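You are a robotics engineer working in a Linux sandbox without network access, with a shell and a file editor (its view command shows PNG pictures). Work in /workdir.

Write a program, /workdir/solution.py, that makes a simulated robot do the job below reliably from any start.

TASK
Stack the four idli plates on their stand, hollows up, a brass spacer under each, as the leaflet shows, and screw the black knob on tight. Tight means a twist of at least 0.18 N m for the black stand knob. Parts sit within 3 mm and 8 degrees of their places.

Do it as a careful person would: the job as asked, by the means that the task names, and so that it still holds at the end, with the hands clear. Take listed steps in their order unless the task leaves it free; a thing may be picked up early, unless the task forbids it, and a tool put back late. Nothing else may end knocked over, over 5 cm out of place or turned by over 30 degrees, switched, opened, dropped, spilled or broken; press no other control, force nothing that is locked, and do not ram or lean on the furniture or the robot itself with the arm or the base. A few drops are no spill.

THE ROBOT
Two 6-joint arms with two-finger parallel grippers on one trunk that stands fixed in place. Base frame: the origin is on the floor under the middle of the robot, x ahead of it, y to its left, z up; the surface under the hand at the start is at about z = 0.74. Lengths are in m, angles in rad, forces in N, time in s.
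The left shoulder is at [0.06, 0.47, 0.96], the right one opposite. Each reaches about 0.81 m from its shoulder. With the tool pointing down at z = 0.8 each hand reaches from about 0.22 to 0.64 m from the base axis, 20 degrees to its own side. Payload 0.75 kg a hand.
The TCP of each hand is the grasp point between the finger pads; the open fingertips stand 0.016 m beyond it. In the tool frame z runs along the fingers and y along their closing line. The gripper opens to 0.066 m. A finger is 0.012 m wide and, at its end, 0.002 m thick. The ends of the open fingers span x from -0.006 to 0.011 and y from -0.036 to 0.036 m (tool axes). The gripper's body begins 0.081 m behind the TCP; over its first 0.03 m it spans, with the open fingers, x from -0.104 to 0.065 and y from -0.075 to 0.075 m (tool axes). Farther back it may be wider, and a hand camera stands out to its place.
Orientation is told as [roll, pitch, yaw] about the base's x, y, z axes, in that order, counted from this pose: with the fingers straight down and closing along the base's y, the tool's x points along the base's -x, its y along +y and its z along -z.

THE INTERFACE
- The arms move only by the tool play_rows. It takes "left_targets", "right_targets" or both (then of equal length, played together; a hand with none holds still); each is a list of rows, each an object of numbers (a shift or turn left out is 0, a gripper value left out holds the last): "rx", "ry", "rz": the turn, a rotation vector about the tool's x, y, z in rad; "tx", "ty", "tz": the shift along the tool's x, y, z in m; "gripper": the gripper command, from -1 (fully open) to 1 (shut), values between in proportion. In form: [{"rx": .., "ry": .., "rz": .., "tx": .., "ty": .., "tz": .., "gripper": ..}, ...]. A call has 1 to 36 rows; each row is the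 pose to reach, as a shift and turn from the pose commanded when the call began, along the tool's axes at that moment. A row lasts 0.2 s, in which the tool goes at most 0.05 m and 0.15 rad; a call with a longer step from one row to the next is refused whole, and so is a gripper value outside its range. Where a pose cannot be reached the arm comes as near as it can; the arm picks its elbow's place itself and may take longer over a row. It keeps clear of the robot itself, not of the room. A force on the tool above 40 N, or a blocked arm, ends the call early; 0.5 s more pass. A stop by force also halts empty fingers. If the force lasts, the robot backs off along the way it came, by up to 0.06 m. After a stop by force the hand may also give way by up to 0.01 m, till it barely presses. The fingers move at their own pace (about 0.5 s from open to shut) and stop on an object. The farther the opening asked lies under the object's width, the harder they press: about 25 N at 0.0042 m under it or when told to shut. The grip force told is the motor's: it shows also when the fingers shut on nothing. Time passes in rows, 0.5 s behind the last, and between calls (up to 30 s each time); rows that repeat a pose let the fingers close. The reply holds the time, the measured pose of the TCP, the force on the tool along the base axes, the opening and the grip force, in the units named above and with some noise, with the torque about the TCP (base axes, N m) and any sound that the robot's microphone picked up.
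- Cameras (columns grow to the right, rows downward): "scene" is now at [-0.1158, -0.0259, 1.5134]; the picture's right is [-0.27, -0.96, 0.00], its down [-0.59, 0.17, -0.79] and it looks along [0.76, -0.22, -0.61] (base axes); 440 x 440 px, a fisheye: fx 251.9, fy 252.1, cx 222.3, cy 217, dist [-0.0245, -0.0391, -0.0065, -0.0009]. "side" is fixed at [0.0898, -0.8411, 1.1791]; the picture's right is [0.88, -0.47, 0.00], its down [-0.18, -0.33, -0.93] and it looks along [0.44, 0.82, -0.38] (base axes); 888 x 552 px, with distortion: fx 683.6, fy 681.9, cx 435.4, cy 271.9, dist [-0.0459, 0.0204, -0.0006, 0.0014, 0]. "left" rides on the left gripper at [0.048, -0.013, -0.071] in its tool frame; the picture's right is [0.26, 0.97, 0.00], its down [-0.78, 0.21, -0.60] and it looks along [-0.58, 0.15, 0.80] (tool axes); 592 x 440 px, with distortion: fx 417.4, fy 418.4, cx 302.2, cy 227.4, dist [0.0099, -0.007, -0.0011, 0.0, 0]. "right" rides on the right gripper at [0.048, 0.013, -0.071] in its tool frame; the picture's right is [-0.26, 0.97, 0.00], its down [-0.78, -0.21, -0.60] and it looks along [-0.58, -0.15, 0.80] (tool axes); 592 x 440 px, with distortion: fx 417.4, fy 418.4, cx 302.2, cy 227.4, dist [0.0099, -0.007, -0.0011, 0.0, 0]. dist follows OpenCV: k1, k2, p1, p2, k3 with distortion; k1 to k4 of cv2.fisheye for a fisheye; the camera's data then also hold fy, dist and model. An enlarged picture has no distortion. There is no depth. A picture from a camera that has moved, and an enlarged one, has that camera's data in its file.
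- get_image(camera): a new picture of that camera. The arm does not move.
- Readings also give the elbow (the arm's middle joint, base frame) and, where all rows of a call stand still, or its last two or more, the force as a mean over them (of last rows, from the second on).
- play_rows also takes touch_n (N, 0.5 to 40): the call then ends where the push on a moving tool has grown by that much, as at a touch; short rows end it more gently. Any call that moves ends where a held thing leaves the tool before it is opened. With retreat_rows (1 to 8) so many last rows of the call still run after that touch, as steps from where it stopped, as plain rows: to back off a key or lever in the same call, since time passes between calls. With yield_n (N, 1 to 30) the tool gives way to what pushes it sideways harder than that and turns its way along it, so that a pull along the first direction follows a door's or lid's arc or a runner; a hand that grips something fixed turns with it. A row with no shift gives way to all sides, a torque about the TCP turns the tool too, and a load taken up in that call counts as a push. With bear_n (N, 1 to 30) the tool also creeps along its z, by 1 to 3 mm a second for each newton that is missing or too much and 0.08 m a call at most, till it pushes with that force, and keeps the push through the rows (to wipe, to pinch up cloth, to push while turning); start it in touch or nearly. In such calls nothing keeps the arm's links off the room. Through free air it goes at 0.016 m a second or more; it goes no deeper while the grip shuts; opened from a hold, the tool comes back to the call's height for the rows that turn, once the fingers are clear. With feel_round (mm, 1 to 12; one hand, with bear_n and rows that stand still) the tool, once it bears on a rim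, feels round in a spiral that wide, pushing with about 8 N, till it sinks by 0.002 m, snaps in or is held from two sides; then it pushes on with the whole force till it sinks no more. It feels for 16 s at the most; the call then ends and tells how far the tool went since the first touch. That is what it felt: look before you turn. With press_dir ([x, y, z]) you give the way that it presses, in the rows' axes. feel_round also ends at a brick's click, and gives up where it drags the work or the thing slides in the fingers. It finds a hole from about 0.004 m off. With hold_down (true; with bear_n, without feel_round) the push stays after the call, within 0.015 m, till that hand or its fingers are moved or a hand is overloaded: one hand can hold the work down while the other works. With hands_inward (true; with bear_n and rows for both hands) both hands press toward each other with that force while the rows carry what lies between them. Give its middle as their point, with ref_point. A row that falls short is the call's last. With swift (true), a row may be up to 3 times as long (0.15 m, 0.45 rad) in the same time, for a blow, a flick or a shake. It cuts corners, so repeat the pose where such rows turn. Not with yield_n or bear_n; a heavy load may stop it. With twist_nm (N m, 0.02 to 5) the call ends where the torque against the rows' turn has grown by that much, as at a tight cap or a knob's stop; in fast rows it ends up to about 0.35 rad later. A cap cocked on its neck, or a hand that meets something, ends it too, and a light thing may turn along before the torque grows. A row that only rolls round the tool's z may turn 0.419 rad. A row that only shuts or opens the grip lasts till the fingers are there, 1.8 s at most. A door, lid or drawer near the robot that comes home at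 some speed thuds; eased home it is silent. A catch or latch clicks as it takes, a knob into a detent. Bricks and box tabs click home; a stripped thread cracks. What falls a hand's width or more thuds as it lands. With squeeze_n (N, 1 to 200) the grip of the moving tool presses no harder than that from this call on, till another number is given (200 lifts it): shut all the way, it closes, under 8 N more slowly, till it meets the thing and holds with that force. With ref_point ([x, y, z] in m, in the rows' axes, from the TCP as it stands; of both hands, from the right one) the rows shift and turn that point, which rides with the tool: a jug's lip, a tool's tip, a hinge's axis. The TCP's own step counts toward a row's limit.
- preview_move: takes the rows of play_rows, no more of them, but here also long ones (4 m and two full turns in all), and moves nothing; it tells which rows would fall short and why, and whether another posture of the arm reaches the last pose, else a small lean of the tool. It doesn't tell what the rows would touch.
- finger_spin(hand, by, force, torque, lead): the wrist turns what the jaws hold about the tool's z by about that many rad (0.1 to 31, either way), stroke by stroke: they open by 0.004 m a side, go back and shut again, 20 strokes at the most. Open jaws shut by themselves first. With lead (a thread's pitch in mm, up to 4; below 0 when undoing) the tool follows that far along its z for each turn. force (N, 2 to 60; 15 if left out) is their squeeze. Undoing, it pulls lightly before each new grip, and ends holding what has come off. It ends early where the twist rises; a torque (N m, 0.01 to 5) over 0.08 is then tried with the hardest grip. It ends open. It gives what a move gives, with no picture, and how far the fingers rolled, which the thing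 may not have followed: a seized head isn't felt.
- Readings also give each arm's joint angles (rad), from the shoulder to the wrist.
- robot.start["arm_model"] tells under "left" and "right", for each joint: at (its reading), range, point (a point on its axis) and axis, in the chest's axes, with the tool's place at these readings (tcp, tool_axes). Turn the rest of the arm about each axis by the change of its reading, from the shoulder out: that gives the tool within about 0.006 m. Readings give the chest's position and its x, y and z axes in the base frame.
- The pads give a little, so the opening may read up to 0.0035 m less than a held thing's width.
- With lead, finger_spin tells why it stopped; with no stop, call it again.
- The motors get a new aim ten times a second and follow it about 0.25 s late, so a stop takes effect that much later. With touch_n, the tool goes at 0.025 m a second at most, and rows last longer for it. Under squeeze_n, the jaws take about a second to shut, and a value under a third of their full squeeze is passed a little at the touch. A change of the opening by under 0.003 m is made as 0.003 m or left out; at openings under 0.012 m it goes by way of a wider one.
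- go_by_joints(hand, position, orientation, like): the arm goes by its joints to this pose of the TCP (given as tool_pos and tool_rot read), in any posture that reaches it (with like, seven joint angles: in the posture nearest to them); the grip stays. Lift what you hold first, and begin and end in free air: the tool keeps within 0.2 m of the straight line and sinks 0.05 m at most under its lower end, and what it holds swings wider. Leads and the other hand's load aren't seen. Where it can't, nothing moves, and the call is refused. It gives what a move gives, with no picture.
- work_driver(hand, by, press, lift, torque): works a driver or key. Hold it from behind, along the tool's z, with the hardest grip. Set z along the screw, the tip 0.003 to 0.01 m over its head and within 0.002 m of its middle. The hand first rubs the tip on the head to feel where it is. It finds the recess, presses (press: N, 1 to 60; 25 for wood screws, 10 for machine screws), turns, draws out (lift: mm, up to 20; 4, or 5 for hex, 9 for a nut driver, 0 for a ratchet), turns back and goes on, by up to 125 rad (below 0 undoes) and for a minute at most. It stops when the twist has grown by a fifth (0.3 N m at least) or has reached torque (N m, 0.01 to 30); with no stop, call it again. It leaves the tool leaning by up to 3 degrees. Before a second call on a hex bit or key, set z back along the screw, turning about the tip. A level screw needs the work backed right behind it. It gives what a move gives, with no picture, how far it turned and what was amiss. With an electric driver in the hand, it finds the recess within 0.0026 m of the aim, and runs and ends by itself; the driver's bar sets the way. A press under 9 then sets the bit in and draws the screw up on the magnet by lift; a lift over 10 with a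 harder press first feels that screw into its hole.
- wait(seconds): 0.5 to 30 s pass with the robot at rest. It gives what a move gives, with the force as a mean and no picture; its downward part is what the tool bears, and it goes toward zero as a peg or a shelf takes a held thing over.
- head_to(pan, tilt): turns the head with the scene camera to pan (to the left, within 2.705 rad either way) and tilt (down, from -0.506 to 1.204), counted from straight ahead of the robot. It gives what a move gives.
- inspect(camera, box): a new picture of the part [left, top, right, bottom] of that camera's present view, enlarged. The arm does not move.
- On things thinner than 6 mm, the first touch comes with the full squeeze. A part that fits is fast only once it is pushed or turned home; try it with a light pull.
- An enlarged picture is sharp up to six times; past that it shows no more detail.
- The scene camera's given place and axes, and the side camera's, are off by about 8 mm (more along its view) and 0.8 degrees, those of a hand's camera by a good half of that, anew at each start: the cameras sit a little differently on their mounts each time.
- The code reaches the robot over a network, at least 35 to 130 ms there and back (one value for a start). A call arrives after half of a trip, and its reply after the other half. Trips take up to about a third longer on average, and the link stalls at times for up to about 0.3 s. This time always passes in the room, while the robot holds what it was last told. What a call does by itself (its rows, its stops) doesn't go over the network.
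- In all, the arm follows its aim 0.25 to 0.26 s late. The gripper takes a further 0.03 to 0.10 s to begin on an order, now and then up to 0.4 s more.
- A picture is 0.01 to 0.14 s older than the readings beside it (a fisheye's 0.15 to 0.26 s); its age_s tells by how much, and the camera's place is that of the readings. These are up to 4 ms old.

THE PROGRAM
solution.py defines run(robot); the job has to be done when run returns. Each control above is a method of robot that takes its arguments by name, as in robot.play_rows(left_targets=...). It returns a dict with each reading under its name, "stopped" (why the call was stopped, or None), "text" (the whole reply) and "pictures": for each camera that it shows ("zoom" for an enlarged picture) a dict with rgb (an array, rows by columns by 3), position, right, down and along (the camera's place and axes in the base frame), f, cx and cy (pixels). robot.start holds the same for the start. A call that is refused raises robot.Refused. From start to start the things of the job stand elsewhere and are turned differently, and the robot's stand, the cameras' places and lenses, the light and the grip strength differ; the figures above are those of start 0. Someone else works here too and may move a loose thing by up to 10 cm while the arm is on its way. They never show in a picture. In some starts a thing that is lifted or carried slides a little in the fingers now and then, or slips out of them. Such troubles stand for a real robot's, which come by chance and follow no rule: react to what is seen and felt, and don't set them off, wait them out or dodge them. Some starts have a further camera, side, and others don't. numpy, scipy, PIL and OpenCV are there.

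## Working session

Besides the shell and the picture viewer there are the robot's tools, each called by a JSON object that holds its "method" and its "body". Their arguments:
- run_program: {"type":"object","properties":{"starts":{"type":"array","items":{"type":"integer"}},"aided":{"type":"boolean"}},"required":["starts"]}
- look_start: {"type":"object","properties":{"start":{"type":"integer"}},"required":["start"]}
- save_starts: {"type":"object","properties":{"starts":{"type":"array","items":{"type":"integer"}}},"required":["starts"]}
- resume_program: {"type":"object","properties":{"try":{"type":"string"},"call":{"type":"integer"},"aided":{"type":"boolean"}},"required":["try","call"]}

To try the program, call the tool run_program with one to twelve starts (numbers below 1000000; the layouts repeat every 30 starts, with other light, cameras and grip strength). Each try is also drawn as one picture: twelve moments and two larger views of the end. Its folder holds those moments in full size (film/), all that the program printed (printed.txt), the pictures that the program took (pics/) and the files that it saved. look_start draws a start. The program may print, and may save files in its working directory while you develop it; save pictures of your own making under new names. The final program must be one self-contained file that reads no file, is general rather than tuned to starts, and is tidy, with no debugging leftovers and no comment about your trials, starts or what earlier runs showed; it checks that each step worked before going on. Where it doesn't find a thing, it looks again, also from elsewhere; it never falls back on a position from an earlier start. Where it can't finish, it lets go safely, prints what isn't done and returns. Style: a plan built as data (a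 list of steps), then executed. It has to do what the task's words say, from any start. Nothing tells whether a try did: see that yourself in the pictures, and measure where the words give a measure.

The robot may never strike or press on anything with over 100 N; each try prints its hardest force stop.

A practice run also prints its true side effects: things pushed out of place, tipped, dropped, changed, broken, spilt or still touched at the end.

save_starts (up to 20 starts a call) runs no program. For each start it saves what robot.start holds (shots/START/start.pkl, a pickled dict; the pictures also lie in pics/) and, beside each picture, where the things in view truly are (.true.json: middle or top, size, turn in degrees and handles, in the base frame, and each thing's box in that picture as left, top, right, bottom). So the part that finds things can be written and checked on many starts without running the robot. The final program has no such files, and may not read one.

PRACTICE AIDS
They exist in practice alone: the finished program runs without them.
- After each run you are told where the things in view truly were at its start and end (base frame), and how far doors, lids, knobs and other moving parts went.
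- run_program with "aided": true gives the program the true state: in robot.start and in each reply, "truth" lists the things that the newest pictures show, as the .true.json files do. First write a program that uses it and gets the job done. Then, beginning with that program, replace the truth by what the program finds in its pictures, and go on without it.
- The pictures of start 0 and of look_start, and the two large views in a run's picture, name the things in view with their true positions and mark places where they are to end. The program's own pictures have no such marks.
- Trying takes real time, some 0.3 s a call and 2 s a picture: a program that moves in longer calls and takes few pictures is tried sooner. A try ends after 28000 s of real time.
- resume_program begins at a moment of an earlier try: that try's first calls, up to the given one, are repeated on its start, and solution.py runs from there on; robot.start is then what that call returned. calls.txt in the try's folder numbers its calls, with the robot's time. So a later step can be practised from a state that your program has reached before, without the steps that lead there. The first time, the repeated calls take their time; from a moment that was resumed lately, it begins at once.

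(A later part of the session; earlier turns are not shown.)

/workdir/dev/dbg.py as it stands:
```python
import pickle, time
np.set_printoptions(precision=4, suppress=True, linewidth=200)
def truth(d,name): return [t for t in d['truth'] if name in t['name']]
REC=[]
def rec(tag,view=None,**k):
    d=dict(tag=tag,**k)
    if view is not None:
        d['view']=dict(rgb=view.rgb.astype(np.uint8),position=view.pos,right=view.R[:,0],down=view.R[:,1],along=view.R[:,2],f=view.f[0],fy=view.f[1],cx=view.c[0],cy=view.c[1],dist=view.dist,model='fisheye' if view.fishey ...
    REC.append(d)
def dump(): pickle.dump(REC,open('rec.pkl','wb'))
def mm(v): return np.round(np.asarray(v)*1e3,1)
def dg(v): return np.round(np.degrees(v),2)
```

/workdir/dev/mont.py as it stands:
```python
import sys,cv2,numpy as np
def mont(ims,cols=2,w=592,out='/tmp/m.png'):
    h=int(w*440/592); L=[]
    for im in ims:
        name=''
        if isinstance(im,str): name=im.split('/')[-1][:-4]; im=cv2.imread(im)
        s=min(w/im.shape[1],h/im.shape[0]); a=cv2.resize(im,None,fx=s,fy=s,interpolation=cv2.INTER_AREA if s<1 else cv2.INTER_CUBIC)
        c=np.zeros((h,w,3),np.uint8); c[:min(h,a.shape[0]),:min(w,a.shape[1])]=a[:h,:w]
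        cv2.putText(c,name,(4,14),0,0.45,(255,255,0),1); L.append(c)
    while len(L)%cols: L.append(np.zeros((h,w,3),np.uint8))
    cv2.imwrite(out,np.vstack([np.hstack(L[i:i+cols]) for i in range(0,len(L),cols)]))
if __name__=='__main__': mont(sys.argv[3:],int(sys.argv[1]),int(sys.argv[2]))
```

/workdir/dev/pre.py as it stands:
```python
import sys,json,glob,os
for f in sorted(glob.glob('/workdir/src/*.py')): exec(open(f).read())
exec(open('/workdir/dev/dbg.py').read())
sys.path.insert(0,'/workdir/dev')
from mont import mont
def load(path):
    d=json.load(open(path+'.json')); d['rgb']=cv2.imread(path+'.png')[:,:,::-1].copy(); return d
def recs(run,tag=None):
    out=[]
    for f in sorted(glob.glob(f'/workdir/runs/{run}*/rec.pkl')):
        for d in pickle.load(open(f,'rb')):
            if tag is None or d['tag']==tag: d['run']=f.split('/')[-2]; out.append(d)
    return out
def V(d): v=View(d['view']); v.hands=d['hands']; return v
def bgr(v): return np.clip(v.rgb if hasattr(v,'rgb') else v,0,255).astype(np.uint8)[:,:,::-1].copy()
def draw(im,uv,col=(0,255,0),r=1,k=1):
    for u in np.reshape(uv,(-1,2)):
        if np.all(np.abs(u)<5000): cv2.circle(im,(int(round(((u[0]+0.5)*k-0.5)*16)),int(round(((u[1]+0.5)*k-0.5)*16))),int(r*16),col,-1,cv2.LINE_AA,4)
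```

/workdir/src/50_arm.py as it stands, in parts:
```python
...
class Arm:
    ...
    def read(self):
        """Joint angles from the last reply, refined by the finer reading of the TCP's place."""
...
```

{"method": "run_program", "body": {"starts": [1,3,5,6,7,8], "aided": true}}

```text
start 1: the program ran to its end; ended at 82 s after 74 calls; force stops 0; side effects: none; picture: runs/008_start1/film.png
truly, at the start (base frame, m): idli stand foot middle [0.356, 0.02, 0.83], turned 163.0 degrees; brass spacer middle [0.301, 0.22, 0.751], turned -84.0 degrees; idli plate middle [0.327, 0.36, 0.755], turned -84.0 degrees; brass spacer middle [0.295, -0.225, 0.751], turned -90.0 degrees; idli plate middle [0.334, -0.362, 0.755], turned -65.0 degrees; brass spacer middle [0.361, 0.226, 0.751], turned -84.0 degrees; idli plate middle [0.507, 0.306, 0.755], turned -34.0 degrees; brass spacer middle [0.332, -0.22, 0.751], turned 58.0 degrees; idli plate middle [0.508, -0.29, 0.755], turned -15.0 degrees; black stand knob middle [0.489, -0.478, 0.754], turned -61.0 degrees; orange drying tray middle [0.42, -0.32, 0.746], turned -90.0 degrees; green drying tray middle [0.416, 0.327, 0.746], turned -84.0 degrees
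truly, at the end (base frame, m): idli stand foot middle [0.394, -0.061, 0.83], turned 163.0 degrees; brass spacer middle [0.301, 0.22, 0.751], turned -84.0 degrees; idli plate middle [0.327, 0.36, 0.755], turned -84.0 degrees; brass spacer middle [0.295, -0.225, 0.751], turned -90.0 degrees; idli plate middle [0.334, -0.362, 0.755], turned -65.0 degrees; brass spacer middle [0.361, 0.226, 0.751], turned -84.0 degrees; idli plate middle [0.507, 0.306, 0.755], turned -34.0 degrees; brass spacer middle [0.332, -0.22, 0.751], turned 58.0 degrees; idli plate middle [0.508, -0.29, 0.755], turned -15.0 degrees; black stand knob middle [0.489, -0.478, 0.754], turned -61.0 degrees; orange drying tray middle [0.42, -0.32, 0.746], turned -90.0 degrees; green drying tray middle [0.416, 0.327, 0.746], turned -84.0 degrees; idli stand leaflet middle [0.73, -0.02, 0.873], turned -90.0 degrees
9 -7.2]
wait [0. 0. 0. 0. 0. 0.] [ 7.2 15.7 -5.8 -1.2 12.9 22.7] [-3.   1.5 -6.4]
A- [0. 0. 0. 0. 0. 0.] [  2.9  10.3 -13.7  -7.5   2.8  18.9] [ 1.9  2.8 -0.2]
A- [0. 0. 0. 0. 0. 0.] [  3.3   9.9 -17.  -13.8   2.1  25.3] [3.1 3.2 1.3]
A- [0. 0. 0. 0. 0. 0.] [  2.7  10.2 -20.4  -9.8   3.3  16. ] [3.4 3.9 2.3]
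B+ [1. 1. 1. 1. 1. 1.] [  3.1   9.6 -17.4  -7.3   5.6  17.5] [2.1 3.3 1.3]
B+ [2. 2. 2. 2. 2. 2.] [  2.8  10.  -13.1  -5.5   5.4  17.6] [ 1.3  2.5 -0.5]
B+ [3. 3. 3. 3. 3. 3.] [  3.    9.5 -10.5  -5.5   5.7  17.7] [ 0.7  1.9 -1.2]
B+ [4. 4. 4. 4. 4. 4.] [  3.4  10.2 -10.9  -2.7  13.2  17.7] [-0.5  1.4 -2. ]
B- [2. 2. 2. 2. 2. 2.] [  3.5  10.3 -10.7  -5.   12.3  21.5] [-0.3  1.3 -2. ]
B- [ 0.  0. -0.  0.  0.  0.] [  3.8  10.2 -10.9  -6.2  12.3  21.1] [-0.2  1.3 -2. ]
B- [-2. -2. -2. -2. -2. -2.] [  3.3  10.1 -10.7  -4.8   5.3   9. ] [ 0.6  2.2 -1.4]
B- [-4. -4. -4. -4. -4. -4.] [  0.2   9.8 -13.2  -2.8   7.5   4.9] [ 1.7  1.7 -0.5]
B- [-6. -6. -6. -6. -6. -6.] [  0.2   9.6 -13.4  -4.5   6.7   5.6] [ 2.1  1.6 -0.3]
B- [-8. -8. -8. -8. -8. -8.] [ -0.8   9.4 -13.7 -13.6   4.7   5.2] [3.7 0.9 0.1]
B- [-10. -10. -10. -10. -10. -10.] [ -2.6   9.3 -16.2 -13.6   2.2   8.7] [5.1 1.2 1.3]
B- [-12. -12. -12. -12. -12. -12.] [ -5.7   8.6 -16.1 -13.2  -1.3   4.3] [6.6 0.7 1.9]
B- [-14. -14. -14. -14. -14. -14.] [ -6.8   8.3 -16.9 -13.8  -4.    2.2] [7.5 0.9 2.6]
B- [-16. -16. -16. -16. -16. -16.] [ -9.    7.9 -24.6 -14.3  -3.1  -2.9] [9.7 1.7 5.5]
B+ [-14. -14. -14. -14. -14. -14.] [-10.3   7.1 -25.1 -14.3  -3.4  -3. ] [10.3  1.4  6.1]
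B+ [-12. -12. -12. -12. -12. -12.] [-10.3   8.  -26.2 -10.   -4.8  -5.1] [10.2  2.2  6.2]
B+ [-10. -10. -10. -10. -10. -10.] [ -9.2   7.5 -24.4 -14.   -5.4   0.3] [9.9 1.9 5.8]
B+ [-8. -8. -8. -8. -8. -8.] [ -8.7   7.3 -22.8 -13.3  -2.    0.2] [9.  1.3 5. ]
B+ [-6. -6. -6. -6. -6. -6.] [ -6.1   6.5 -18.6 -13.7  -1.9   3.9] [7.3 1.2 3.8]
B+ [-4. -4. -4. -4. -4. -4.] [ -5.    7.1 -18.5  -2.7  -0.1   2.1] [5.5 2.3 3.4]
B+ [-2. -2. -2. -2. -2. -2.] [ -4.6   7.1 -18.1  -3.3   0.7   4.9] [5.3 2.1 3.2]
B+ [ 0.  0. -0. -0.  0.  0.] [ -1.    6.6 -16.1  -3.8   5.2  10. ] [3.1 2.1 2.3]
B+ [2. 2. 2. 2. 2. 2.] [  0.2   7.2 -13.1  -1.4   6.8  11.1] [1.7 1.8 0.8]
B+ [4. 4. 4. 4. 4. 4.] [  2.7   6.9 -12.   -0.2   6.3  13.7] [0.4 2.6 0.5]
C [  4.5   8.8 -10.4  -5.2   3.   20.1]
C [ 2.9  7.2 -9.7 -5.8  6.9 22.3]
C [ 4.3 10.6 -6.   0.4  5.1 11.2]
C [  0.6   7.3 -12.1  -1.9   9.1   8. ]
C [ 2.  10.  -6.6 -6.8  8.7 16.9]
C [ 1.6 10.7 -2.5 -4.1  0.5 16.7]

start 3: the program ran to its end; ended at 87 s after 74 calls; force stops 0; side effects: none; picture: runs/008_start3/film.png
truly, at the start (base frame, m): idli stand foot middle [0.425, 0.085, 0.83], turned 127.0 degrees; brass spacer middle [0.31, 0.305, 0.751], turned -89.0 degrees; idli plate middle [0.347, 0.442, 0.755], turned -89.0 degrees; brass spacer middle [0.295, -0.125, 0.751], turned -90.0 degrees; idli plate middle [0.334, -0.262, 0.755], turned -65.0 degrees; brass spacer middle [0.37, 0.306, 0.751], turned -89.0 degrees; idli plate middle [0.543, 0.433, 0.755], turned 107.0 degrees; brass spacer middle [0.344, -0.115, 0.751], turned 61.0 degrees; idli plate middle [0.508, -0.19, 0.755], turned -15.0 degrees; black stand knob middle [0.49, -0.375, 0.754], turned -170.0 degrees; green drying tray middle [0.433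, 0.402, 0.746], turned -89.0 degrees; orange drying tray middle [0.42, -0.22, 0.746], turned -90.0 degrees; idli stand leaflet middle [0.73, 0.08, 0.873], turned -90.0 degrees
truly, at the end (base frame, m): idli stand foot middle [0.425, 0.085, 0.83], turned 127.0 degrees; brass spacer middle [0.31, 0.305, 0.751], turned -89.0 degrees; idli plate middle [0.347, 0.442, 0.755], turned -89.0 degrees; brass spacer middle [0.295, -0.125, 0.751], turned -90.0 degrees; idli plate middle [0.334, -0.262, 0.755], turned -65.0 degrees; brass spacer middle [0.37, 0.306, 0.751], turned -89.0 degrees; idli plate middle [0.543, 0.433, 0.755], turned 107.0 degrees; brass spacer middle [0.344, -0.115, 0.751], turned 61.0 degrees; idli plate middle [0.508, -0.19, 0.755], turned -15.0 degrees; black stand knob middle [0.49, -0.375, 0.754], turned -170.0 degrees; orange drying tray middle [0.42, -0.22, 0.746], turned -90.0 degrees; green drying tray middle [0.433, 0.402, 0.746], turned -89.0 degrees; idli stand leaflet middle [0.73, 0.08, 0.873], turned -90.0 degrees
[  0.5  18.7 -10.   -2.7  14.2   7.4] [ 0.2  0.1 -6.5]
A- [0. 0. 0. 0. 0. 0.] [ -2.7   8.7 -16.6  -5.9   4.2   8.6] [4.2 1.7 1.5]
A- [0. 0. 0. 0. 0. 0.] [ -4.2   8.4 -16.   -4.2   2.4   6.8] [4.6 1.5 1.7]
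A- [0. 0. 0. 0. 0. 0.] [ -3.7   8.4 -17.5  -4.1   4.   10.7] [4.5 1.8 2.1]
B+ [1. 1. 1. 1. 1. 1.] [ -1.6   8.5 -13.4  -5.1   4.3  12. ] [3.1 1.4 0.5]
B+ [2. 2. 2. 2. 2. 2.] [  1.    8.2 -10.9  -7.4   3.3  17.5] [ 2.   1.6 -0.2]
B+ [3. 3. 3. 3. 3. 3.] [  3.    8.4 -10.4  -9.3   4.1  20. ] [ 1.3  1.8 -0.6]
B+ [4. 4. 4. 4. 4. 4.] [  3.6   8.9 -10.5  -6.4   8.4  20.1] [ 0.3  1.7 -1.1]
B- [2. 2. 2. 2. 2. 2.] [  3.3   9.  -10.4  -3.8  10.8  14.2] [-0.2  1.4 -1.4]
B- [ 0.  0. -0.  0.  0.  0.] [ 1.   8.5 -9.8 -2.5  5.4  8.9] [ 1.   1.5 -0.9]
B- [-2. -2. -2. -2. -2. -2.] [  0.    8.6 -10.9  -2.3   7.4   8.3] [ 1.3  1.2 -0.8]
B- [-4. -4. -4. -4. -4. -4.] [ -0.3   9.1 -12.6 -10.2   7.7   7.2] [ 2.6  0.7 -0.4]
B- [-6. -6. -6. -6. -6. -6.] [ -2.5   8.6 -13.4 -11.4   4.9   6.3] [4.  0.5 0.4]
B- [-8. -8. -8. -8. -8. -8.] [ -6.8   8.8 -15.4 -10.8   5.6   1.7] [ 5.8 -0.4  1. ]
B- [-10. -10. -10. -10. -10. -10.] [ -6.8   8.2 -17.9 -13.8  -4.9   1.3] [7.8 1.3 3.1]
B- [-12. -12. -12. -12. -12. -12.] [ -9.2   7.9 -17.4 -13.5  -4.9  -0.9] [8.5 0.5 3. ]
B- [-14. -14. -14. -14. -14. -14.] [ -9.8   8.3 -19.8 -23.1  -3.5  -1.3] [10.1 -0.3  3.6]
B- [-16. -16. -16. -16. -16. -16.] [-13.1   7.5 -24.9 -23.3  -5.6  -4.9] [12.5  0.   6.1]
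B+ [-14. -14. -14. -14. -14. -14.] [-13.3   6.8 -24.3 -20.6  -6.2  -7.5] [12.2  0.2  6.2]
B+ [-12. -12. -12. -12. -12. -12.] [-13.1   6.8 -23.3 -21.   -8.2  -6.3] [12.3  0.3  6.1]
B+ [-10. -10. -10. -10. -10. -10.] [-13.4   6.7 -23.  -18.5  -8.2   1.1] [12.   0.4  6. ]
B+ [-8. -8. -8. -8. -8. -8.] [-10.1   7.2 -22.5 -16.6  -4.8   3.8] [10.1  1.   5.2]
B+ [-6. -6. -6. -6. -6. -6.] [ -7.5   6.5 -17.8 -16.3  -5.6   5.3] [8.4 0.9 3.9]
B+ [-4. -4. -4. -4. -4. -4.] [ -6.6   6.3 -15.3  -4.8  -2.2   5.1] [6.  1.2 2.8]
B+ [-2. -2. -2. -2. -2. -2.] [ -4.9   6.7 -15.9  -6.    1.7   8.1] [5.2 1.2 2.5]
B+ [ 0.  0. -0.  0.  0.  0.] [ -1.9   6.1 -11.8  -9.7  -1.5  15.2] [4.1 1.3 1.5]
B+ [2. 2. 2. 2. 2. 2.] [  0.2   6.9 -12.3  -7.5   5.2  17.1] [2.4 1.4 0.8]
B+ [4. 4. 4. 4. 4. 4.] [  1.    6.4 -10.3  -4.2   5.6  17.2] [1.3 1.4 0.2]
C [  0.2  10.6 -12.2 -12.1   8.5  15.7]
C [ -0.    9.4 -13.8  -2.    7.2  10.4]
C [  0.7  12.4 -11.   -5.2   7.    9.7]
C [ -0.1   8.5 -11.7  -3.3   4.1  12.5]
C [ -1.2  11.8 -11.9  -5.7   6.8  12.1]
C [  0.6  11.8 -11.  -11.    5.4  17.7]

start 5: the program ran to its end; ended at 81 s after 74 calls; force stops 0; side effects: none; picture: runs/008_start5/film.png
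truly, at the start (base frame, m): idli stand foot middle [0.498, -0.015, 0.83], turned 161.0 degrees; brass spacer middle [0.295, 0.178, 0.751], turned -88.0 degrees; idli plate middle [0.328, 0.316, 0.755], turned -88.0 degrees; brass spacer middle [0.285, -0.228, 0.751], turned -91.0 degrees; idli plate middle [0.322, -0.366, 0.755], turned -66.0 degrees; brass spacer middle [0.355, 0.18, 0.751], turned -88.0 degrees; idli plate middle [0.577, 0.31, 0.756], turned 20.0 degrees; brass spacer middle [0.345, -0.229, 0.751], turned -91.0 degrees; idli plate middle [0.497, -0.296, 0.755], turned -16.0 degrees; black stand knob middle [0.463, -0.423, 0.758], turned -91.0 degrees; orange drying tray middle [0.409, -0.325, 0.746], turned -91.0 degrees; green drying tray middle [0.416, 0.278, 0.746], turned -88.0 degrees; idli stand leaflet middle [0.731, -0.027, 0.873], turned -93.0 degrees
truly, at the end (base frame, m): idli stand foot middle [0.554, 0.007, 0.83], turned 165.0 degrees; brass spacer middle [0.295, 0.178, 0.751], turned -88.0 degrees; idli plate middle [0.328, 0.316, 0.755], turned -88.0 degrees; brass spacer middle [0.285, -0.228, 0.751], turned -91.0 degrees; idli plate middle [0.322, -0.366, 0.755], turned -66.0 degrees; brass spacer middle [0.355, 0.18, 0.751], turned -88.0 degrees; idli plate middle [0.577, 0.31, 0.756], turned 20.0 degrees; brass spacer middle [0.345, -0.229, 0.751], turned -91.0 degrees; idli plate middle [0.497, -0.296, 0.755], turned -16.0 degrees; black stand knob middle [0.463, -0.423, 0.758], turned -91.0 degrees; green drying tray middle [0.416, 0.278, 0.746], turned -88.0 degrees; orange drying tray middle [0.409, -0.325, 0.746], turned -91.0 degrees; idli stand leaflet middle [0.731, -0.027, 0.873], turned -93.0 degrees
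. 0. 0.] [ 6.5 22.6 -7.2 -7.9  7.9 18.1] [-1.2  1.7 -8.8]
A- [0. 0. 0. 0. 0. 0.] [  4.4   8.6 -13.9 -15.9   2.   20.4] [2.3 2.7 0.8]
A- [0. 0. 0. 0. 0. 0.] [  3.7   8.1 -17.2 -14.1   3.9  20.3] [2.8 3.1 2.1]
A- [0. 0. 0. 0. 0. 0.] [  1.8   8.  -13.   -9.3   0.5  13.3] [2.6 2.6 0.9]
B+ [1. 1. 1. 1. 1. 1.] [  2.5   8.  -13.  -12.3   3.5  17.6] [2.4 2.  0.6]
B+ [2. 2. 2. 2. 2. 2.] [  4.2   7.6 -12.4  -9.2   7.7  19.3] [0.8 2.1 0.3]
B+ [3. 3. 3. 3. 3. 3.] [  6.9   7.7 -12.3  -9.    7.6  21. ] [-0.2  2.9  0.2]
B+ [4. 4. 4. 4. 4. 4.] [  9.4   7.6 -10.7  -9.2   7.7  23.3] [-1.4  3.3 -0.4]
B- [2. 2. 2. 2. 2. 2.] [  9.5   7.6 -10.2  -9.1   9.   23.3] [-1.7  3.  -0.7]
B- [ 0.  0. -0.  0.  0.  0.] [  9.3   8.5 -11.5  -9.3  11.3  22.8] [-1.7  2.9 -0.8]
B- [-2. -2. -2. -2. -2. -2.] [  7.2   8.9 -11.8 -16.3  11.6  20.6] [-0.1  1.7 -0.9]
B- [-4. -4. -4. -4. -4. -4.] [  7.1   8.5 -11.9 -17.5   4.9  20.8] [ 0.9  2.5 -0.1]
B- [-6. -6. -6. -6. -6. -6.] [  2.7   8.5 -13.9 -18.2   4.5  19.4] [2.9 1.6 0.6]
B- [-8. -8. -8. -8. -8. -8.] [ -0.6   8.6 -19.6 -17.8   4.9  13.9] [5.1 1.9 2.6]
B- [-10. -10. -10. -10. -10. -10.] [ -1.    7.7 -19.1 -27.8  -1.1  14. ] [6.9 1.6 3.5]
B- [-12. -12. -12. -12. -12. -12.] [ -6.8   7.8 -19.1 -22.8  -7.7   5.6] [9.3 1.2 4. ]
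B- [-14. -14. -14. -14. -14. -14.] [ -8.9   7.5 -19.5 -20.9  -8.4   1.9] [10.   0.9  4.3]
B- [-16. -16. -16. -16. -16. -16.] [ -9.1   6.9 -21.9 -25.7 -12.1   1.7] [11.4  1.5  5.8]
B+ [-14. -14. -14. -14. -14. -14.] [ -9.1   6.7 -22.3 -28.2  -9.9   2.2] [11.5  1.   5.9]
B+ [-12. -12. -12. -12. -12. -12.] [ -8.4   5.9 -21.9 -26.2  -9.8   1.7] [11.   1.3  6.1]
B+ [-10. -10. -10. -10. -10. -10.] [ -6.    6.8 -22.1 -26.1  -1.7   2.8] [9.2 1.  5. ]
B+ [-8. -8. -8. -8. -8. -8.] [ -4.9   6.1 -21.2 -16.5  -3.8   3.1] [7.8 2.2 5.2]
B+ [-6. -6. -6. -6. -6. -6.] [ -3.5   6.7 -19.  -13.9  -3.3   3.8] [6.6 2.4 4.1]
B+ [-4. -4. -4. -4. -4. -4.] [  0.5   5.7 -15.7 -16.4  -0.7   8.6] [4.5 2.3 3.1]
B+ [-2. -2. -2. -2. -2. -2.] [  2.8   5.9 -15.5 -16.    1.2  13.8] [3.3 2.7 2.8]
B+ [ 0.  0. -0.  0.  0.  0.] [  4.8   5.7 -15.2 -12.6   9.2  17. ] [1.3 2.4 2.1]
B+ [2. 2. 2. 2. 2. 2.] [  7.7   6.3 -15.2 -12.8   7.3  18.9] [0.4 3.5 1.9]
B+ [4. 4. 4. 4. 4. 4.] [  7.8   6.2 -14.4  -9.7   7.4  19.3] [-0.1  3.7  1.7]
C [  6.1  11.4 -12.4 -12.4   9.7  16.1]
C [  6.    8.3 -12.9 -12.1   2.5  17.1]
C [  5.5  12.4 -12.2  -8.6   2.   13.8]
C [  4.5   8.2 -11.8  -9.1   5.8  19.3]
C [  7.5  11.4 -13.6 -15.9   8.7  24. ]
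C [  6.2  12.5 -11.4 -12.8   4.8  19.9]

start 6: the program ran to its end; ended at 84 s after 74 calls; force stops 0; side effects: none; picture: runs/008_start6/film.png
truly, at the start (base frame, m): idli stand foot middle [0.519, 0.027, 0.83], turned 1.0 degrees; brass spacer middle [0.43, 0.244, 0.751], turned -89.0 degrees; idli plate middle [0.467, 0.382, 0.755], turned -89.0 degrees; brass spacer middle [0.445, -0.175, 0.751], turned -14.0 degrees; idli plate middle [0.476, -0.313, 0.755], turned -60.0 degrees; brass spacer middle [0.49, 0.245, 0.751], turned -89.0 degrees; idli plate middle [0.642, 0.313, 0.755], turned -39.0 degrees; brass spacer middle [0.494, -0.166, 0.751], turned 77.0 degrees; idli plate middle [0.644, -0.227, 0.755], turned -10.0 degrees; black stand knob middle [0.621, -0.357, 0.758], turned -85.0 degrees; orange drying tray middle [0.559, -0.264, 0.746], turned -85.0 degrees
truly, at the end (base frame, m): idli stand foot middle [0.519, 0.027, 0.83], turned 1.0 degrees; idli plate middle [0.467, 0.382, 0.755], turned -89.0 degrees; brass spacer middle [0.445, -0.175, 0.751], turned -14.0 degrees; idli plate middle [0.476, -0.313, 0.755], turned -60.0 degrees; brass spacer middle [0.49, 0.245, 0.751], turned -89.0 degrees; idli plate middle [0.642, 0.313, 0.755], turned -39.0 degrees; brass spacer middle [0.494, -0.166, 0.751], turned 77.0 degrees; idli plate middle [0.644, -0.227, 0.755], turned -10.0 degrees; black stand knob middle [0.621, -0.357, 0.758], turned -85.0 degrees; orange drying tray middle [0.559, -0.264, 0.746], turned -85.0 degrees; green drying tray middle [0.553, 0.341, 0.746], turned -89.0 degrees
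. 0. 0. 0. 0.] [  8.2  21.  -12.4  -8.6   7.3  18.5] [-0.7  3.4 -6.1]
A- [0. 0. 0. 0. 0. 0.] [ -0.    8.7 -16.5 -11.6  -0.5   9.8] [4.3 2.6 2. ]
A- [0. 0. 0. 0. 0. 0.] [  4.8   8.1 -15.3 -14.3  -0.1  16.3] [2.5 3.5 1.8]
A- [0. 0. 0. 0. 0. 0.] [  2.9   3.9 -11.6 -14.6  -1.3  15.6] [2.7 2.3 2.5]
B+ [1. 1. 1. 1. 1. 1.] [  3.7   4.2  -9.2 -14.6  -1.4  15.9] [2.  2.  1.5]
B+ [2. 2. 2. 2. 2. 2.] [  4.6   4.6  -8.4 -12.1   5.4  16. ] [0.5 1.4 0.4]
B+ [3. 3. 3. 3. 3. 3.] [  5.6   5.2  -9.4 -11.9   6.6  16.4] [0.2 1.8 0.4]
B+ [4. 4. 4. 4. 4. 4.] [  7.8   5.1  -8.5 -12.1   5.5  18.5] [-0.7  2.4  0.2]
B- [2. 2. 2. 2. 2. 2.] [  7.5   5.2  -8.7 -11.1   6.6  18. ] [-0.8  2.3  0.1]
B- [ 0.  0. -0.  0.  0.  0.] [  7.5   5.3  -9.  -12.2   6.6  18.4] [-0.6  2.3  0.2]
B- [-2. -2. -2. -2. -2. -2.] [  7.2   5.  -14.7 -11.7   7.2  16.3] [0.4 3.4 2.4]
B- [-4. -4. -4. -4. -4. -4.] [  4.5   5.2 -15.2 -17.    5.7  11.2] [2.2 2.4 2.6]
B- [-6. -6. -6. -6. -6. -6.] [  1.9   5.  -14.8 -12.7  -3.3   7.5] [3.7 3.1 3.3]
B- [-8. -8. -8. -8. -8. -8.] [ -0.5   5.4 -15.5 -12.6  -2.9   4.4] [4.6 2.5 3.4]
B- [-10. -10. -10. -10. -10. -10.] [ -4.2   4.5 -18.  -12.6  -3.7  -0.1] [6.6 2.  4.8]
B- [-12. -12. -12. -12. -12. -12.] [ -3.8   5.1 -19.  -23.   -6.5   1.2] [8.  1.9 5.2]
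B- [-14. -14. -14. -14. -14. -14.] [ -4.9   4.3 -18.8 -23.3  -7.4   0.4] [8.5 1.5 5.6]
B- [-16. -16. -16. -16. -16. -16.] [ -8.7   2.1 -19.2 -24.9 -12.5  -1.4] [10.7  1.   7.3]
B+ [-14. -14. -14. -14. -14. -14.] [ -8.6   1.8 -19.6 -28.4 -12.5  -1. ] [11.1  0.8  7.5]
B+ [-12. -12. -12. -12. -12. -12.] [ -8.5   1.8 -19.8 -28.3 -12.4  -0.9] [11.1  0.9  7.6]
B+ [-10. -10. -10. -10. -10. -10.] [ -8.2   1.2 -19.5 -19.  -12.4  -0.9] [10.   1.7  7.8]
B+ [-8. -8. -8. -8. -8. -8.] [ -8.1   1.2 -19.3 -17.1 -11.3  -0.8] [9.6 1.7 7.6]
B+ [-6. -6. -6. -6. -6. -6.] [ -1.6   0.9 -17.6 -20.5  -6.8   7.6] [6.7 2.4 6.7]
B+ [-4. -4. -4. -4. -4. -4.] [  0.    1.2 -16.7 -19.4  -4.8  12.1] [5.6 2.6 6. ]
B+ [-2. -2. -2. -2. -2. -2.] [  0.5   1.  -16.7 -15.9   3.7  14. ] [4.1 1.8 5.3]
B+ [ 0.  0. -0.  0.  0.  0.] [  2.9   1.9 -17.4 -16.1   3.3  14.3] [3.4 2.8 5.3]
B+ [2. 2. 2. 2. 2. 2.] [  3.1   1.2 -12.5 -14.3   3.5  16.5] [2.2 1.9 3.7]
B+ [4. 4. 4. 4. 4. 4.] [  4.2   1.9 -10.  -11.    3.5  16.2] [1.  2.  2.5]
C [  3.2   9.4 -10.6  -9.2  -0.6   7.8]
C [  6.4   5.8  -9.7 -11.9   2.1  11.1]
C [  6.3   9.2 -10.  -12.4   2.4  13.7]
C [  4.9   5.7  -8.6 -11.3   5.4  15.4]
C [  2.5   7.8  -7.4 -11.3   3.    8.9]
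C [  5.8   8.6  -8.7 -10.6   1.1  12.2]

start 7: the program ran to its end; ended at 82 s after 74 calls; force stops 0; side effects: none; picture: runs/008_start7/film.png
truly, at the start (base frame, m): idli stand foot middle [0.569, -0.094, 0.83], turned 173.0 degrees; brass spacer middle [0.325, 0.152, 0.751], turned -90.0 degrees; idli plate middle [0.365, 0.289, 0.755], turned -90.0 degrees; brass spacer middle [0.34, -0.265, 0.751], turned -89.0 degrees; idli plate middle [0.381, -0.402, 0.755], turned -64.0 degrees; brass spacer middle [0.385, 0.152, 0.751], turned -90.0 degrees; idli plate middle [0.538, 0.216, 0.755], turned -40.0 degrees; brass spacer middle [0.4, -0.265, 0.751], turned -89.0 degrees; idli plate middle [0.554, -0.327, 0.755], turned -14.0 degrees; black stand knob middle [0.523, -0.456, 0.758], turned -89.0 degrees; orange drying tray middle [0.467, -0.359, 0.746], turned -89.0 degrees; green drying tray middle [0.45, 0.246, 0.746], turned -90.0 degrees
truly, at the end (base frame, m): idli stand foot middle [0.569, -0.094, 0.83], turned 173.0 degrees; brass spacer middle [0.325, 0.152, 0.751], turned -90.0 degrees; idli plate middle [0.365, 0.289, 0.755], turned -90.0 degrees; brass spacer middle [0.34, -0.265, 0.751], turned -89.0 degrees; idli plate middle [0.381, -0.402, 0.755], turned -64.0 degrees; brass spacer middle [0.385, 0.152, 0.751], turned -90.0 degrees; idli plate middle [0.538, 0.216, 0.755], turned -40.0 degrees; brass spacer middle [0.4, -0.265, 0.751], turned -89.0 degrees; idli plate middle [0.554, -0.327, 0.755], turned -14.0 degrees; black stand knob middle [0.523, -0.456, 0.758], turned -89.0 degrees; green drying tray middle [0.45, 0.246, 0.746], turned -90.0 degrees; orange drying tray middle [0.467, -0.359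, 0.746], turned -89.0 degrees; idli stand leaflet middle [0.783, -0.076, 0.873], turned -90.0 degrees
0. 0. 0. 0. 0.] [ 4.2 19.2  0.3 -3.7  1.3  2.5] [-1.4  0.6 -9.4]
wait [0. 0. 0. 0. 0. 0.] [ 4.4 18.1 -1.2 -3.6  0.6  2.6] [-1.1  1.1 -8.2]
A- [0. 0. 0. 0. 0. 0.] [  0.7   7.  -13.  -12.1  -4.    2.3] [3.8 2.6 1.8]
A- [0. 0. 0. 0. 0. 0.] [  1.5   6.8 -11.4 -11.3  -6.2   3.9] [3.4 2.9 1.5]
A- [0. 0. 0. 0. 0. 0.] [  3.3   6.6 -11.7 -12.3  -6.    6. ] [2.9 3.3 1.7]
B+ [1. 1. 1. 1. 1. 1.] [  3.1   6.5 -11.3  -9.   -1.8   6.4] [2.1 2.9 1.2]
B+ [2. 2. 2. 2. 2. 2.] [  3.4   6.4 -11.   -8.7  -1.9   5.5] [1.9 2.9 1.1]
B+ [3. 3. 3. 3. 3. 3.] [ 3.2  6.6 -9.1 -5.8 -1.9  5.2] [1.3 2.7 0.3]
B+ [4. 4. 4. 4. 4. 4.] [ 5.   6.5 -6.2 -5.3 -2.1  6.3] [ 0.1  2.7 -0.7]
B- [2. 2. 2. 2. 2. 2.] [ 5.1  7.1 -6.5 -5.1 -0.   7.2] [-0.1  2.5 -1. ]
B- [ 0.  0. -0.  0.  0.  0.] [ 4.9  6.9 -6.1 -5.3 -4.   5.9] [ 0.3  2.9 -0.7]
B- [-2. -2. -2. -2. -2. -2.] [ 2.7  7.  -5.9 -6.1 -4.1  4.2] [ 1.2  2.2 -0.8]
B- [-4. -4. -4. -4. -4. -4.] [  0.1   6.7 -10.3  -6.3  -0.1   0.1] [2.5 1.7 0.6]
B- [-6. -6. -6. -6. -6. -6.] [  0.4   7.1 -14.  -15.4  -0.1   4.1] [4.1 1.8 1.8]
B- [-8. -8. -8. -8. -8. -8.] [ -1.4   6.8 -13.4 -16.2  -5.6   3.8] [5.3 1.9 2.2]
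B- [-10. -10. -10. -10. -10. -10.] [ -6.2   7.3 -14.  -13.6  -5.3 -13.7] [6.9 0.7 2.1]
B- [-12. -12. -12. -12. -12. -12.] [ -8.9   6.  -14.8 -10.7 -10.3 -19.1] [8.3 1.  3.5]
B- [-14. -14. -14. -14. -14. -14.] [ -8.9   6.3 -19.8 -18.5  -7.2  -6.7] [9.7 1.  5. ]
B- [-16. -16. -16. -16. -16. -16.] [ -8.7   6.2 -20.5 -21.  -17.3  -6.6] [11.1  2.4  6.2]
B+ [-14. -14. -14. -14. -14. -14.] [-10.    6.3 -21.6 -18.1 -15.5  -9.7] [11.3  2.2  6.3]
B+ [-12. -12. -12. -12. -12. -12.] [-10.    6.4 -21.4 -18.5 -12.2  -9.8] [10.9  1.7  5.9]
B+ [-10. -10. -10. -10. -10. -10.] [ -6.8   6.2 -21.3 -18.9  -7.1  -3.6] [9.2 1.9 5.6]
B+ [-8. -8. -8. -8. -8. -8.] [ -6.2   5.9 -18.1 -18.9  -8.5  -3.3] [8.5 1.6 4.6]
B+ [-6. -6. -6. -6. -6. -6.] [ -4.6   5.5 -16.9 -17.9  -8.9  -1. ] [7.7 2.  4.4]
B+ [-4. -4. -4. -4. -4. -4.] [ -4.4   5.7 -16.9  -8.6  -9.1  -1.1] [6.6 2.9 4.3]
B+ [-2. -2. -2. -2. -2. -2.] [ -1.7   5.7 -11.6  -8.4  -8.5   0.5] [4.6 2.5 2.3]
B+ [ 0.  0. -0.  0.  0.  0.] [  1.2   5.6 -11.4 -10.4  -4.2   6.2] [3.2 2.5 1.9]
B+ [2. 2. 2. 2. 2. 2.] [  2.2   6.2 -11.6  -8.4  -3.7   5.9] [2.6 3.  1.6]
B+ [4. 4. 4. 4. 4. 4.] [ 8.6  6.3 -9.9 -9.4  3.6 14.2] [-0.8  3.4  0.4]
C [ 2.9  9.7 -8.3 -5.5 -0.6 -1.4]
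C [ 3.4  7.5 -8.  -8.5 -2.2  6.2]
C [ 3.7 11.1 -7.5 -5.6  2.1  6. ]
C [ 3.3  8.  -8.5 -5.9  0.6  4.7]
C [ 3.5 10.7 -7.5 -7.8  4.8  5. ]
C [ 2.9 11.1 -6.9 -8.3  1.1  2.6]

start 8: the program ran to its end; ended at 81 s after 74 calls; force stops 0; side effects: none; picture: runs/008_start8/film.png
truly, at the start (base frame, m): idli stand foot middle [0.465, -0.01, 0.83], turned 145.0 degrees; brass spacer middle [0.288, 0.204, 0.751], turned -93.0 degrees; idli plate middle [0.334, 0.339, 0.755], turned -93.0 degrees; brass spacer middle [0.295, -0.225, 0.751], turned -90.0 degrees; idli plate middle [0.334, -0.362, 0.755], turned -65.0 degrees; brass spacer middle [0.348, 0.201, 0.751], turned -93.0 degrees; idli plate middle [0.525, 0.234, 0.756], turned 4.0 degrees; brass spacer middle [0.355, -0.225, 0.751], turned -90.0 degrees; idli plate middle [0.508, -0.29, 0.755], turned -15.0 degrees; black stand knob middle [0.475, -0.418, 0.758], turned -90.0 degrees; green drying tray middle [0.418, 0.292, 0.746], turned -93.0 degrees; orange drying tray middle [0.42, -0.32, 0.746], turned -90.0 degrees; idli stand leaflet middle [0.729, 0.041, 0.873], turned -89.0 degrees
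truly, at the end (base frame, m): idli stand foot middle [0.465, -0.01, 0.83], turned 145.0 degrees; brass spacer middle [0.288, 0.204, 0.751], turned -93.0 degrees; idli plate middle [0.334, 0.339, 0.755], turned -93.0 degrees; brass spacer middle [0.295, -0.225, 0.751], turned -90.0 degrees; idli plate middle [0.334, -0.362, 0.755], turned -65.0 degrees; brass spacer middle [0.348, 0.201, 0.751], turned -93.0 degrees; idli plate middle [0.525, 0.234, 0.756], turned 4.0 degrees; brass spacer middle [0.355, -0.225, 0.751], turned -90.0 degrees; idli plate middle [0.508, -0.29, 0.755], turned -15.0 degrees; black stand knob middle [0.475, -0.418, 0.758], turned -90.0 degrees; green drying tray middle [0.418, 0.292, 0.746], turned -93.0 degrees; orange drying tray middle [0.42, -0.32, 0.746], turned -90.0 degrees; idli stand leaflet middle [0.729, 0.041, 0.873], turned -89.0 degrees
 -1.1 -9.3]
A [0. 0. 0. 0. 0. 0.] [ 5.1 14.7  6.4 -1.4  3.6  8.4] [-3.3 -0.5 -9.6]
wait [0. 0. 0. 0. 0. 0.] [ 4.7 14.5  4.7 -1.6  2.6  8.2] [-2.7 -0.1 -8.8]
A- [0. 0. 0. 0. 0. 0.] [ 0.9 -0.6 -4.7 -3.7 -0.5 -3. ] [1.  1.  2.1]
A- [0. 0. 0. 0. 0. 0.] [-0.6 -0.9 -4.4  0.5 -0.3 -5.8] [1.  0.9 2. ]
A- [0. 0. 0. 0. 0. 0.] [-3.4 -0.6 -8.3 -3.7  2.6 -3.6] [2.8 0.1 3.1]
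B+ [1. 1. 1. 1. 1. 1.] [-3.6 -0.6 -5.3 -3.1  3.1 -4.4] [ 2.3 -0.7  2. ]
B+ [2. 2. 2. 2. 2. 2.] [-2.3 -0.2 -4.6 -1.   6.3 -4.1] [ 1.  -0.7  1.3]
B+ [3. 3. 3. 3. 3. 3.] [-1.6 -0.3 -3.5 -0.   6.4 -4.1] [ 0.5 -0.6  0.9]
B+ [4. 4. 4. 4. 4. 4.] [ 0.9 -0.2  0.2  1.6  3.6 -0.1] [-1.  -0.1 -0.2]
B- [2. 2. 2. 2. 2. 2.] [ 1.1 -0.   0.   0.9  5.  -0.7] [-1.1 -0.3 -0.4]
B- [ 0.  0. -0.  0.  0.  0.] [ 1.2  0.1 -0.1  0.1  1.4 -0.4] [-0.6  0.2 -0.1]
B- [-2. -2. -2. -2. -2. -2.] [ 0.4 -0.8  1.3  0.4  0.9  0. ] [-0.5 -0.3 -0.2]
B- [-4. -4. -4. -4. -4. -4.] [-0.5 -0.7  0.6 -6.6 -0.4 -1.7] [ 0.9 -0.8  0.2]
B- [-6. -6. -6. -6. -6. -6.] [-1.1 -0.1 -0.  -8.1 -7.3 -0.5] [ 2.1 -0.   0.7]
B- [-8. -8. -8. -8. -8. -8.] [-6.  -0.5 -4.3 -8.1 -4.1 -6.2] [ 4.3 -1.1  2.2]
B- [-10. -10. -10. -10. -10. -10.] [-7.  -0.2 -6.2 -9.1 -5.4 -6.3] [ 5.3 -0.9  2.9]
B- [-12. -12. -12. -12. -12. -12.] [ -6.5  -0.5  -7.3 -19.6  -8.6  -5.1] [ 6.8 -0.9  3.7]
B- [-14. -14. -14. -14. -14. -14.] [-10.6  -0.8  -7.3 -16.1 -10.4 -11.7] [ 8.1 -1.7  4. ]
B- [-16. -16. -16. -16. -16. -16.] [-12.4  -1.1  -7.6 -16.9 -16.1 -12.2] [ 9.6 -1.5  4.7]
B+ [-14. -14. -14. -14. -14. -14.] [-12.3  -1.8  -7.6 -18.9 -16.  -12.4] [ 9.8 -1.6  5.1]
B+ [-12. -12. -12. -12. -12. -12.] [-12.7  -2.   -8.  -15.7 -14.8 -13.3] [ 9.5 -1.5  5.2]
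B+ [-10. -10. -10. -10. -10. -10.] [-10.2  -2.1  -7.6 -15.2  -6.3 -12.7] [ 7.5 -2.   4.3]
B+ [-8. -8. -8. -8. -8. -8.] [ -9.4  -2.2  -8.2 -15.   -9.6 -12.4] [ 7.7 -1.1  4.9]
B+ [-6. -6. -6. -6. -6. -6.] [ -7.1  -2.4  -7.8 -13.9  -8.6 -10.8] [ 6.5 -0.5  4.8]
B+ [-4. -4. -4. -4. -4. -4.] [ -6.7  -1.9  -7.1  -2.   -9.  -12.7] [5.  0.5 4.3]
B+ [-2. -2. -2. -2. -2. -2.] [-4.5 -2.5 -4.5 -1.3 -5.2 -9.9] [3.2 0.2 3.3]
B+ [ 0.  0. -0.  0.  0. -0.] [ -3.6  -2.2  -0.4   2.1  -3.8 -10.7] [ 1.6 -0.3  1.5]
B+ [2. 2. 2. 2. 2. 2.] [ -2.9  -2.3   2.7   4.7  -3.3 -10.8] [ 0.5 -0.6  0.4]
B+ [4. 4. 4. 4. 4. 4.] [ 3.5 -1.9  2.8  1.8  6.9 -1.3] [-2.8 -0.4 -0.7]
C [ 2.6  1.8  6.9 -5.4 -0.9  3.2]
C [ 0.7 -1.1  1.2  0.5  1.6 -0.1]
C [ 1.8  2.5  2.7 -6.   2.8  8.1]
C [ 1.7  0.7  1.4 -5.6 -0.2  5.6]
C [ 4.   3.3  2.9 -8.8  1.4  8.7]
C [ 0.4  3.9  8.5  0.1 -2.4 -3. ]
```

```bash
cd /workdir; cat > /tmp/a.py <<'E'
exec(open('/workdir/dev/pre.py').read())
R=recs('008','spacer'); ims=[bgr(V(d)) for d in R[1::2]]
mont(ims,4,400)
for f in sorted(glob.glob('runs/008*/printed.txt')):
    print(f,[l.strip() for l in open(f) if 'learn' in l], sum('None' in l for l in open(f)))
E
python3 /tmp/a.py
```

```text
runs/008_start1/printed.txt ['left learn 0.38 [-0.    0.05  0.11 -2.64  0.07 -1.35] [-4.4 -0.8  0.7] [-0.3  -0.04 -0.  ] 0.05211997032165527', 'right learn 0.22 [ 0.   -0.12  0.1   1.1   0.66 -0.04] [-4.1  1.3 -1.5] [-0.29 -0.14 -0.01] 0.04999351501464844'] 0
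runs/008_start3/printed.txt ['left learn 0.35 [-0.    0.15 -0.19 -3.22 -0.07 -1.97] [-0.7  1.4  2.1] [-0.13  0.4   0.12] 0.0554354190826416', 'right learn 0.26 [-0.   -0.39  0.56  1.67  0.09  2.15] [-0.8 -0.9 -1.7] [-0.63 -0.56  0.09] 0.054521799087524414'] 0
runs/008_start5/printed.txt ['left learn 0.19 [-0.    0.14 -0.09  2.02  0.29 -3.74] [ 4.   0.4 -4. ] [-0.2   0.2   0.03] 0.052658796310424805', 'right learn 0.17 [-0.    0.06 -0.03 -0.97 -1.48 -1.83] [ 1.2  1.2 -1.7] [ 0.45 -0.35  0.08] 0.05405902862548828'] 0
runs/008_start6/printed.txt ['left learn 0.28 [ 0.    0.18 -0.26 -0.67 -1.51 -3.52] [-0.9 -3.1 -0.9] [ 0.44 -0.74 -0.11] 0.054112911224365234', 'right learn 0.61 [ 0.   -0.02 -0.09  2.58 -0.7   4.45] [ 0.9  3.3 -3.5] [0.13 0.43 0.27] 0.04863262176513672'] 0
runs/008_start7/printed.txt ['left learn 0.23 [ 0.   -0.21  0.28  2.24  1.26  0.5 ] [-0.9 -2.5 -5.8] [-0.09  0.15 -0.26] 0.058243751525878906', 'right learn 0.43 [ 0.    0.14 -0.34  3.32  0.06  1.73] [-0.4 -0.7 -5. ] [-0.26  0.22  0.61] 0.06026458740234375'] 0
runs/008_start8/printed.txt ['left learn 0.32 [-0.    0.31 -0.16 -4.05 -0.38  1.05] [-5.9  3.4  5.9] [-0.01  0.02 -0.15] 0.0562593936920166', 'right learn 0.56 [ 0.    0.02 -0.01 -0.95 -1.27 -1.1 ] [-1.4 -4.2 10.2] [ 0.04 -0.03  0.19] 0.05560302734375'] 0
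```

View /tmp/m.png

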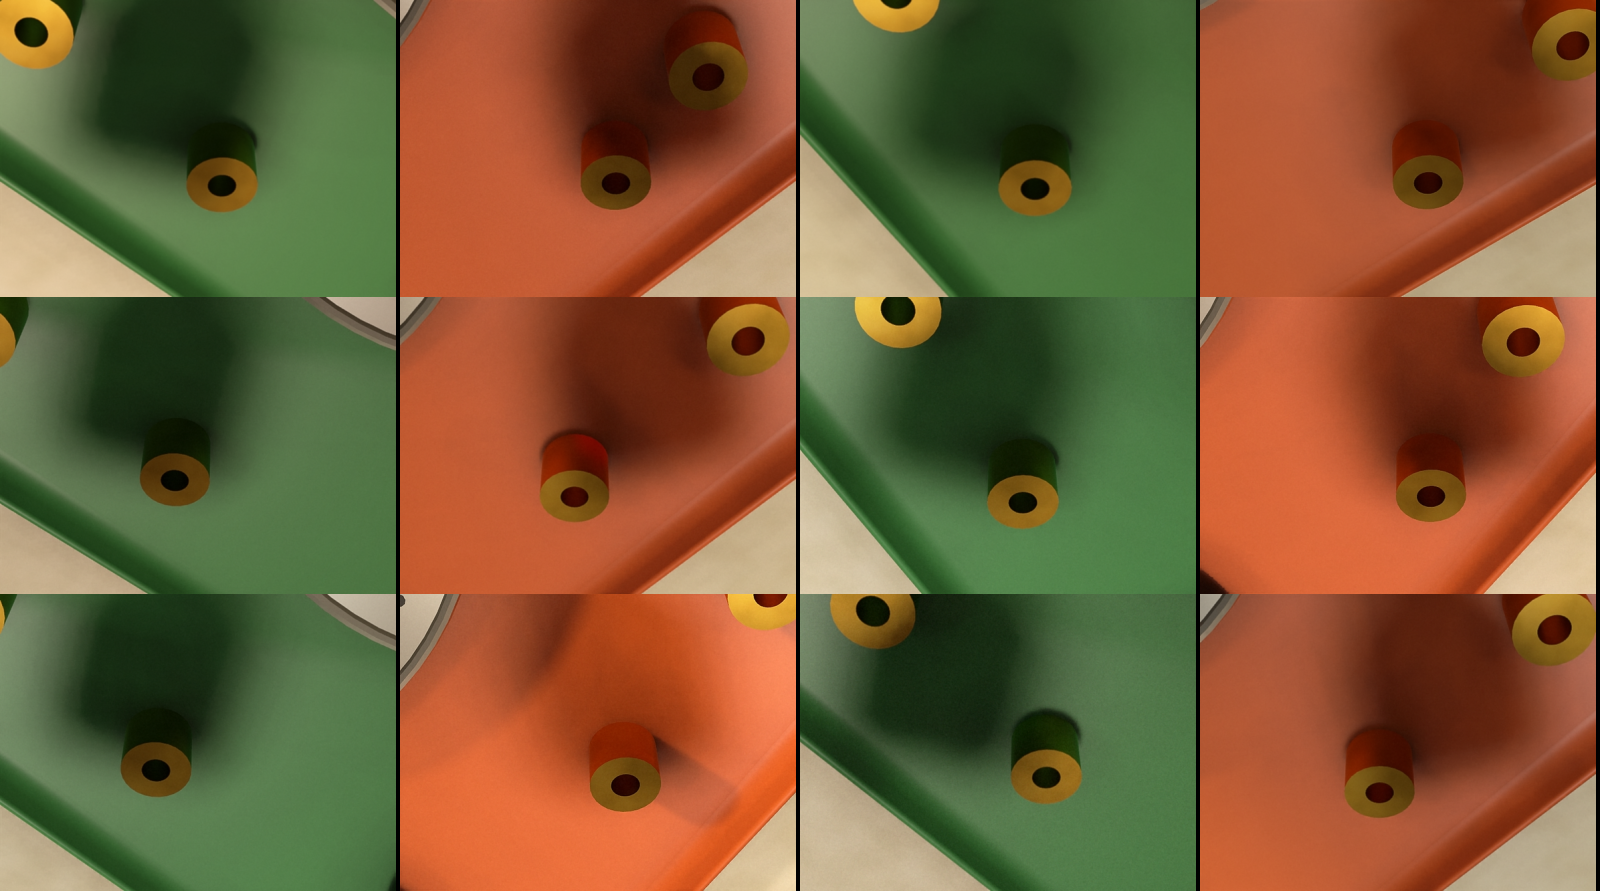

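```bash
cd /workdir; cat > /tmp/a.py <<'E'
exec(open('/workdir/dev/pre.py').read())
ims=[bgr(V(d)) for d in recs('008','knob')[1::2]]+[bgr(V(d)) for d in recs('008','stand')[1::4]]
mont(ims,4,400)
mont([bgr(V(d)) for d in recs('008','survey')[0:9]],3,520,out='/tmp/m2.png')
print([V(d).rgb.shape for d in recs('008','survey')[0:3]],[d['box'] for d in recs('008','survey')[0:3]])
E
python3 /tmp/a.py
```

```text
[(440, 440, 3), (440, 440, 3), (440, 440, 3)] [[251, 161, 377, 287], [153, 155, 291, 292], [68, 161, 193, 287]]
```

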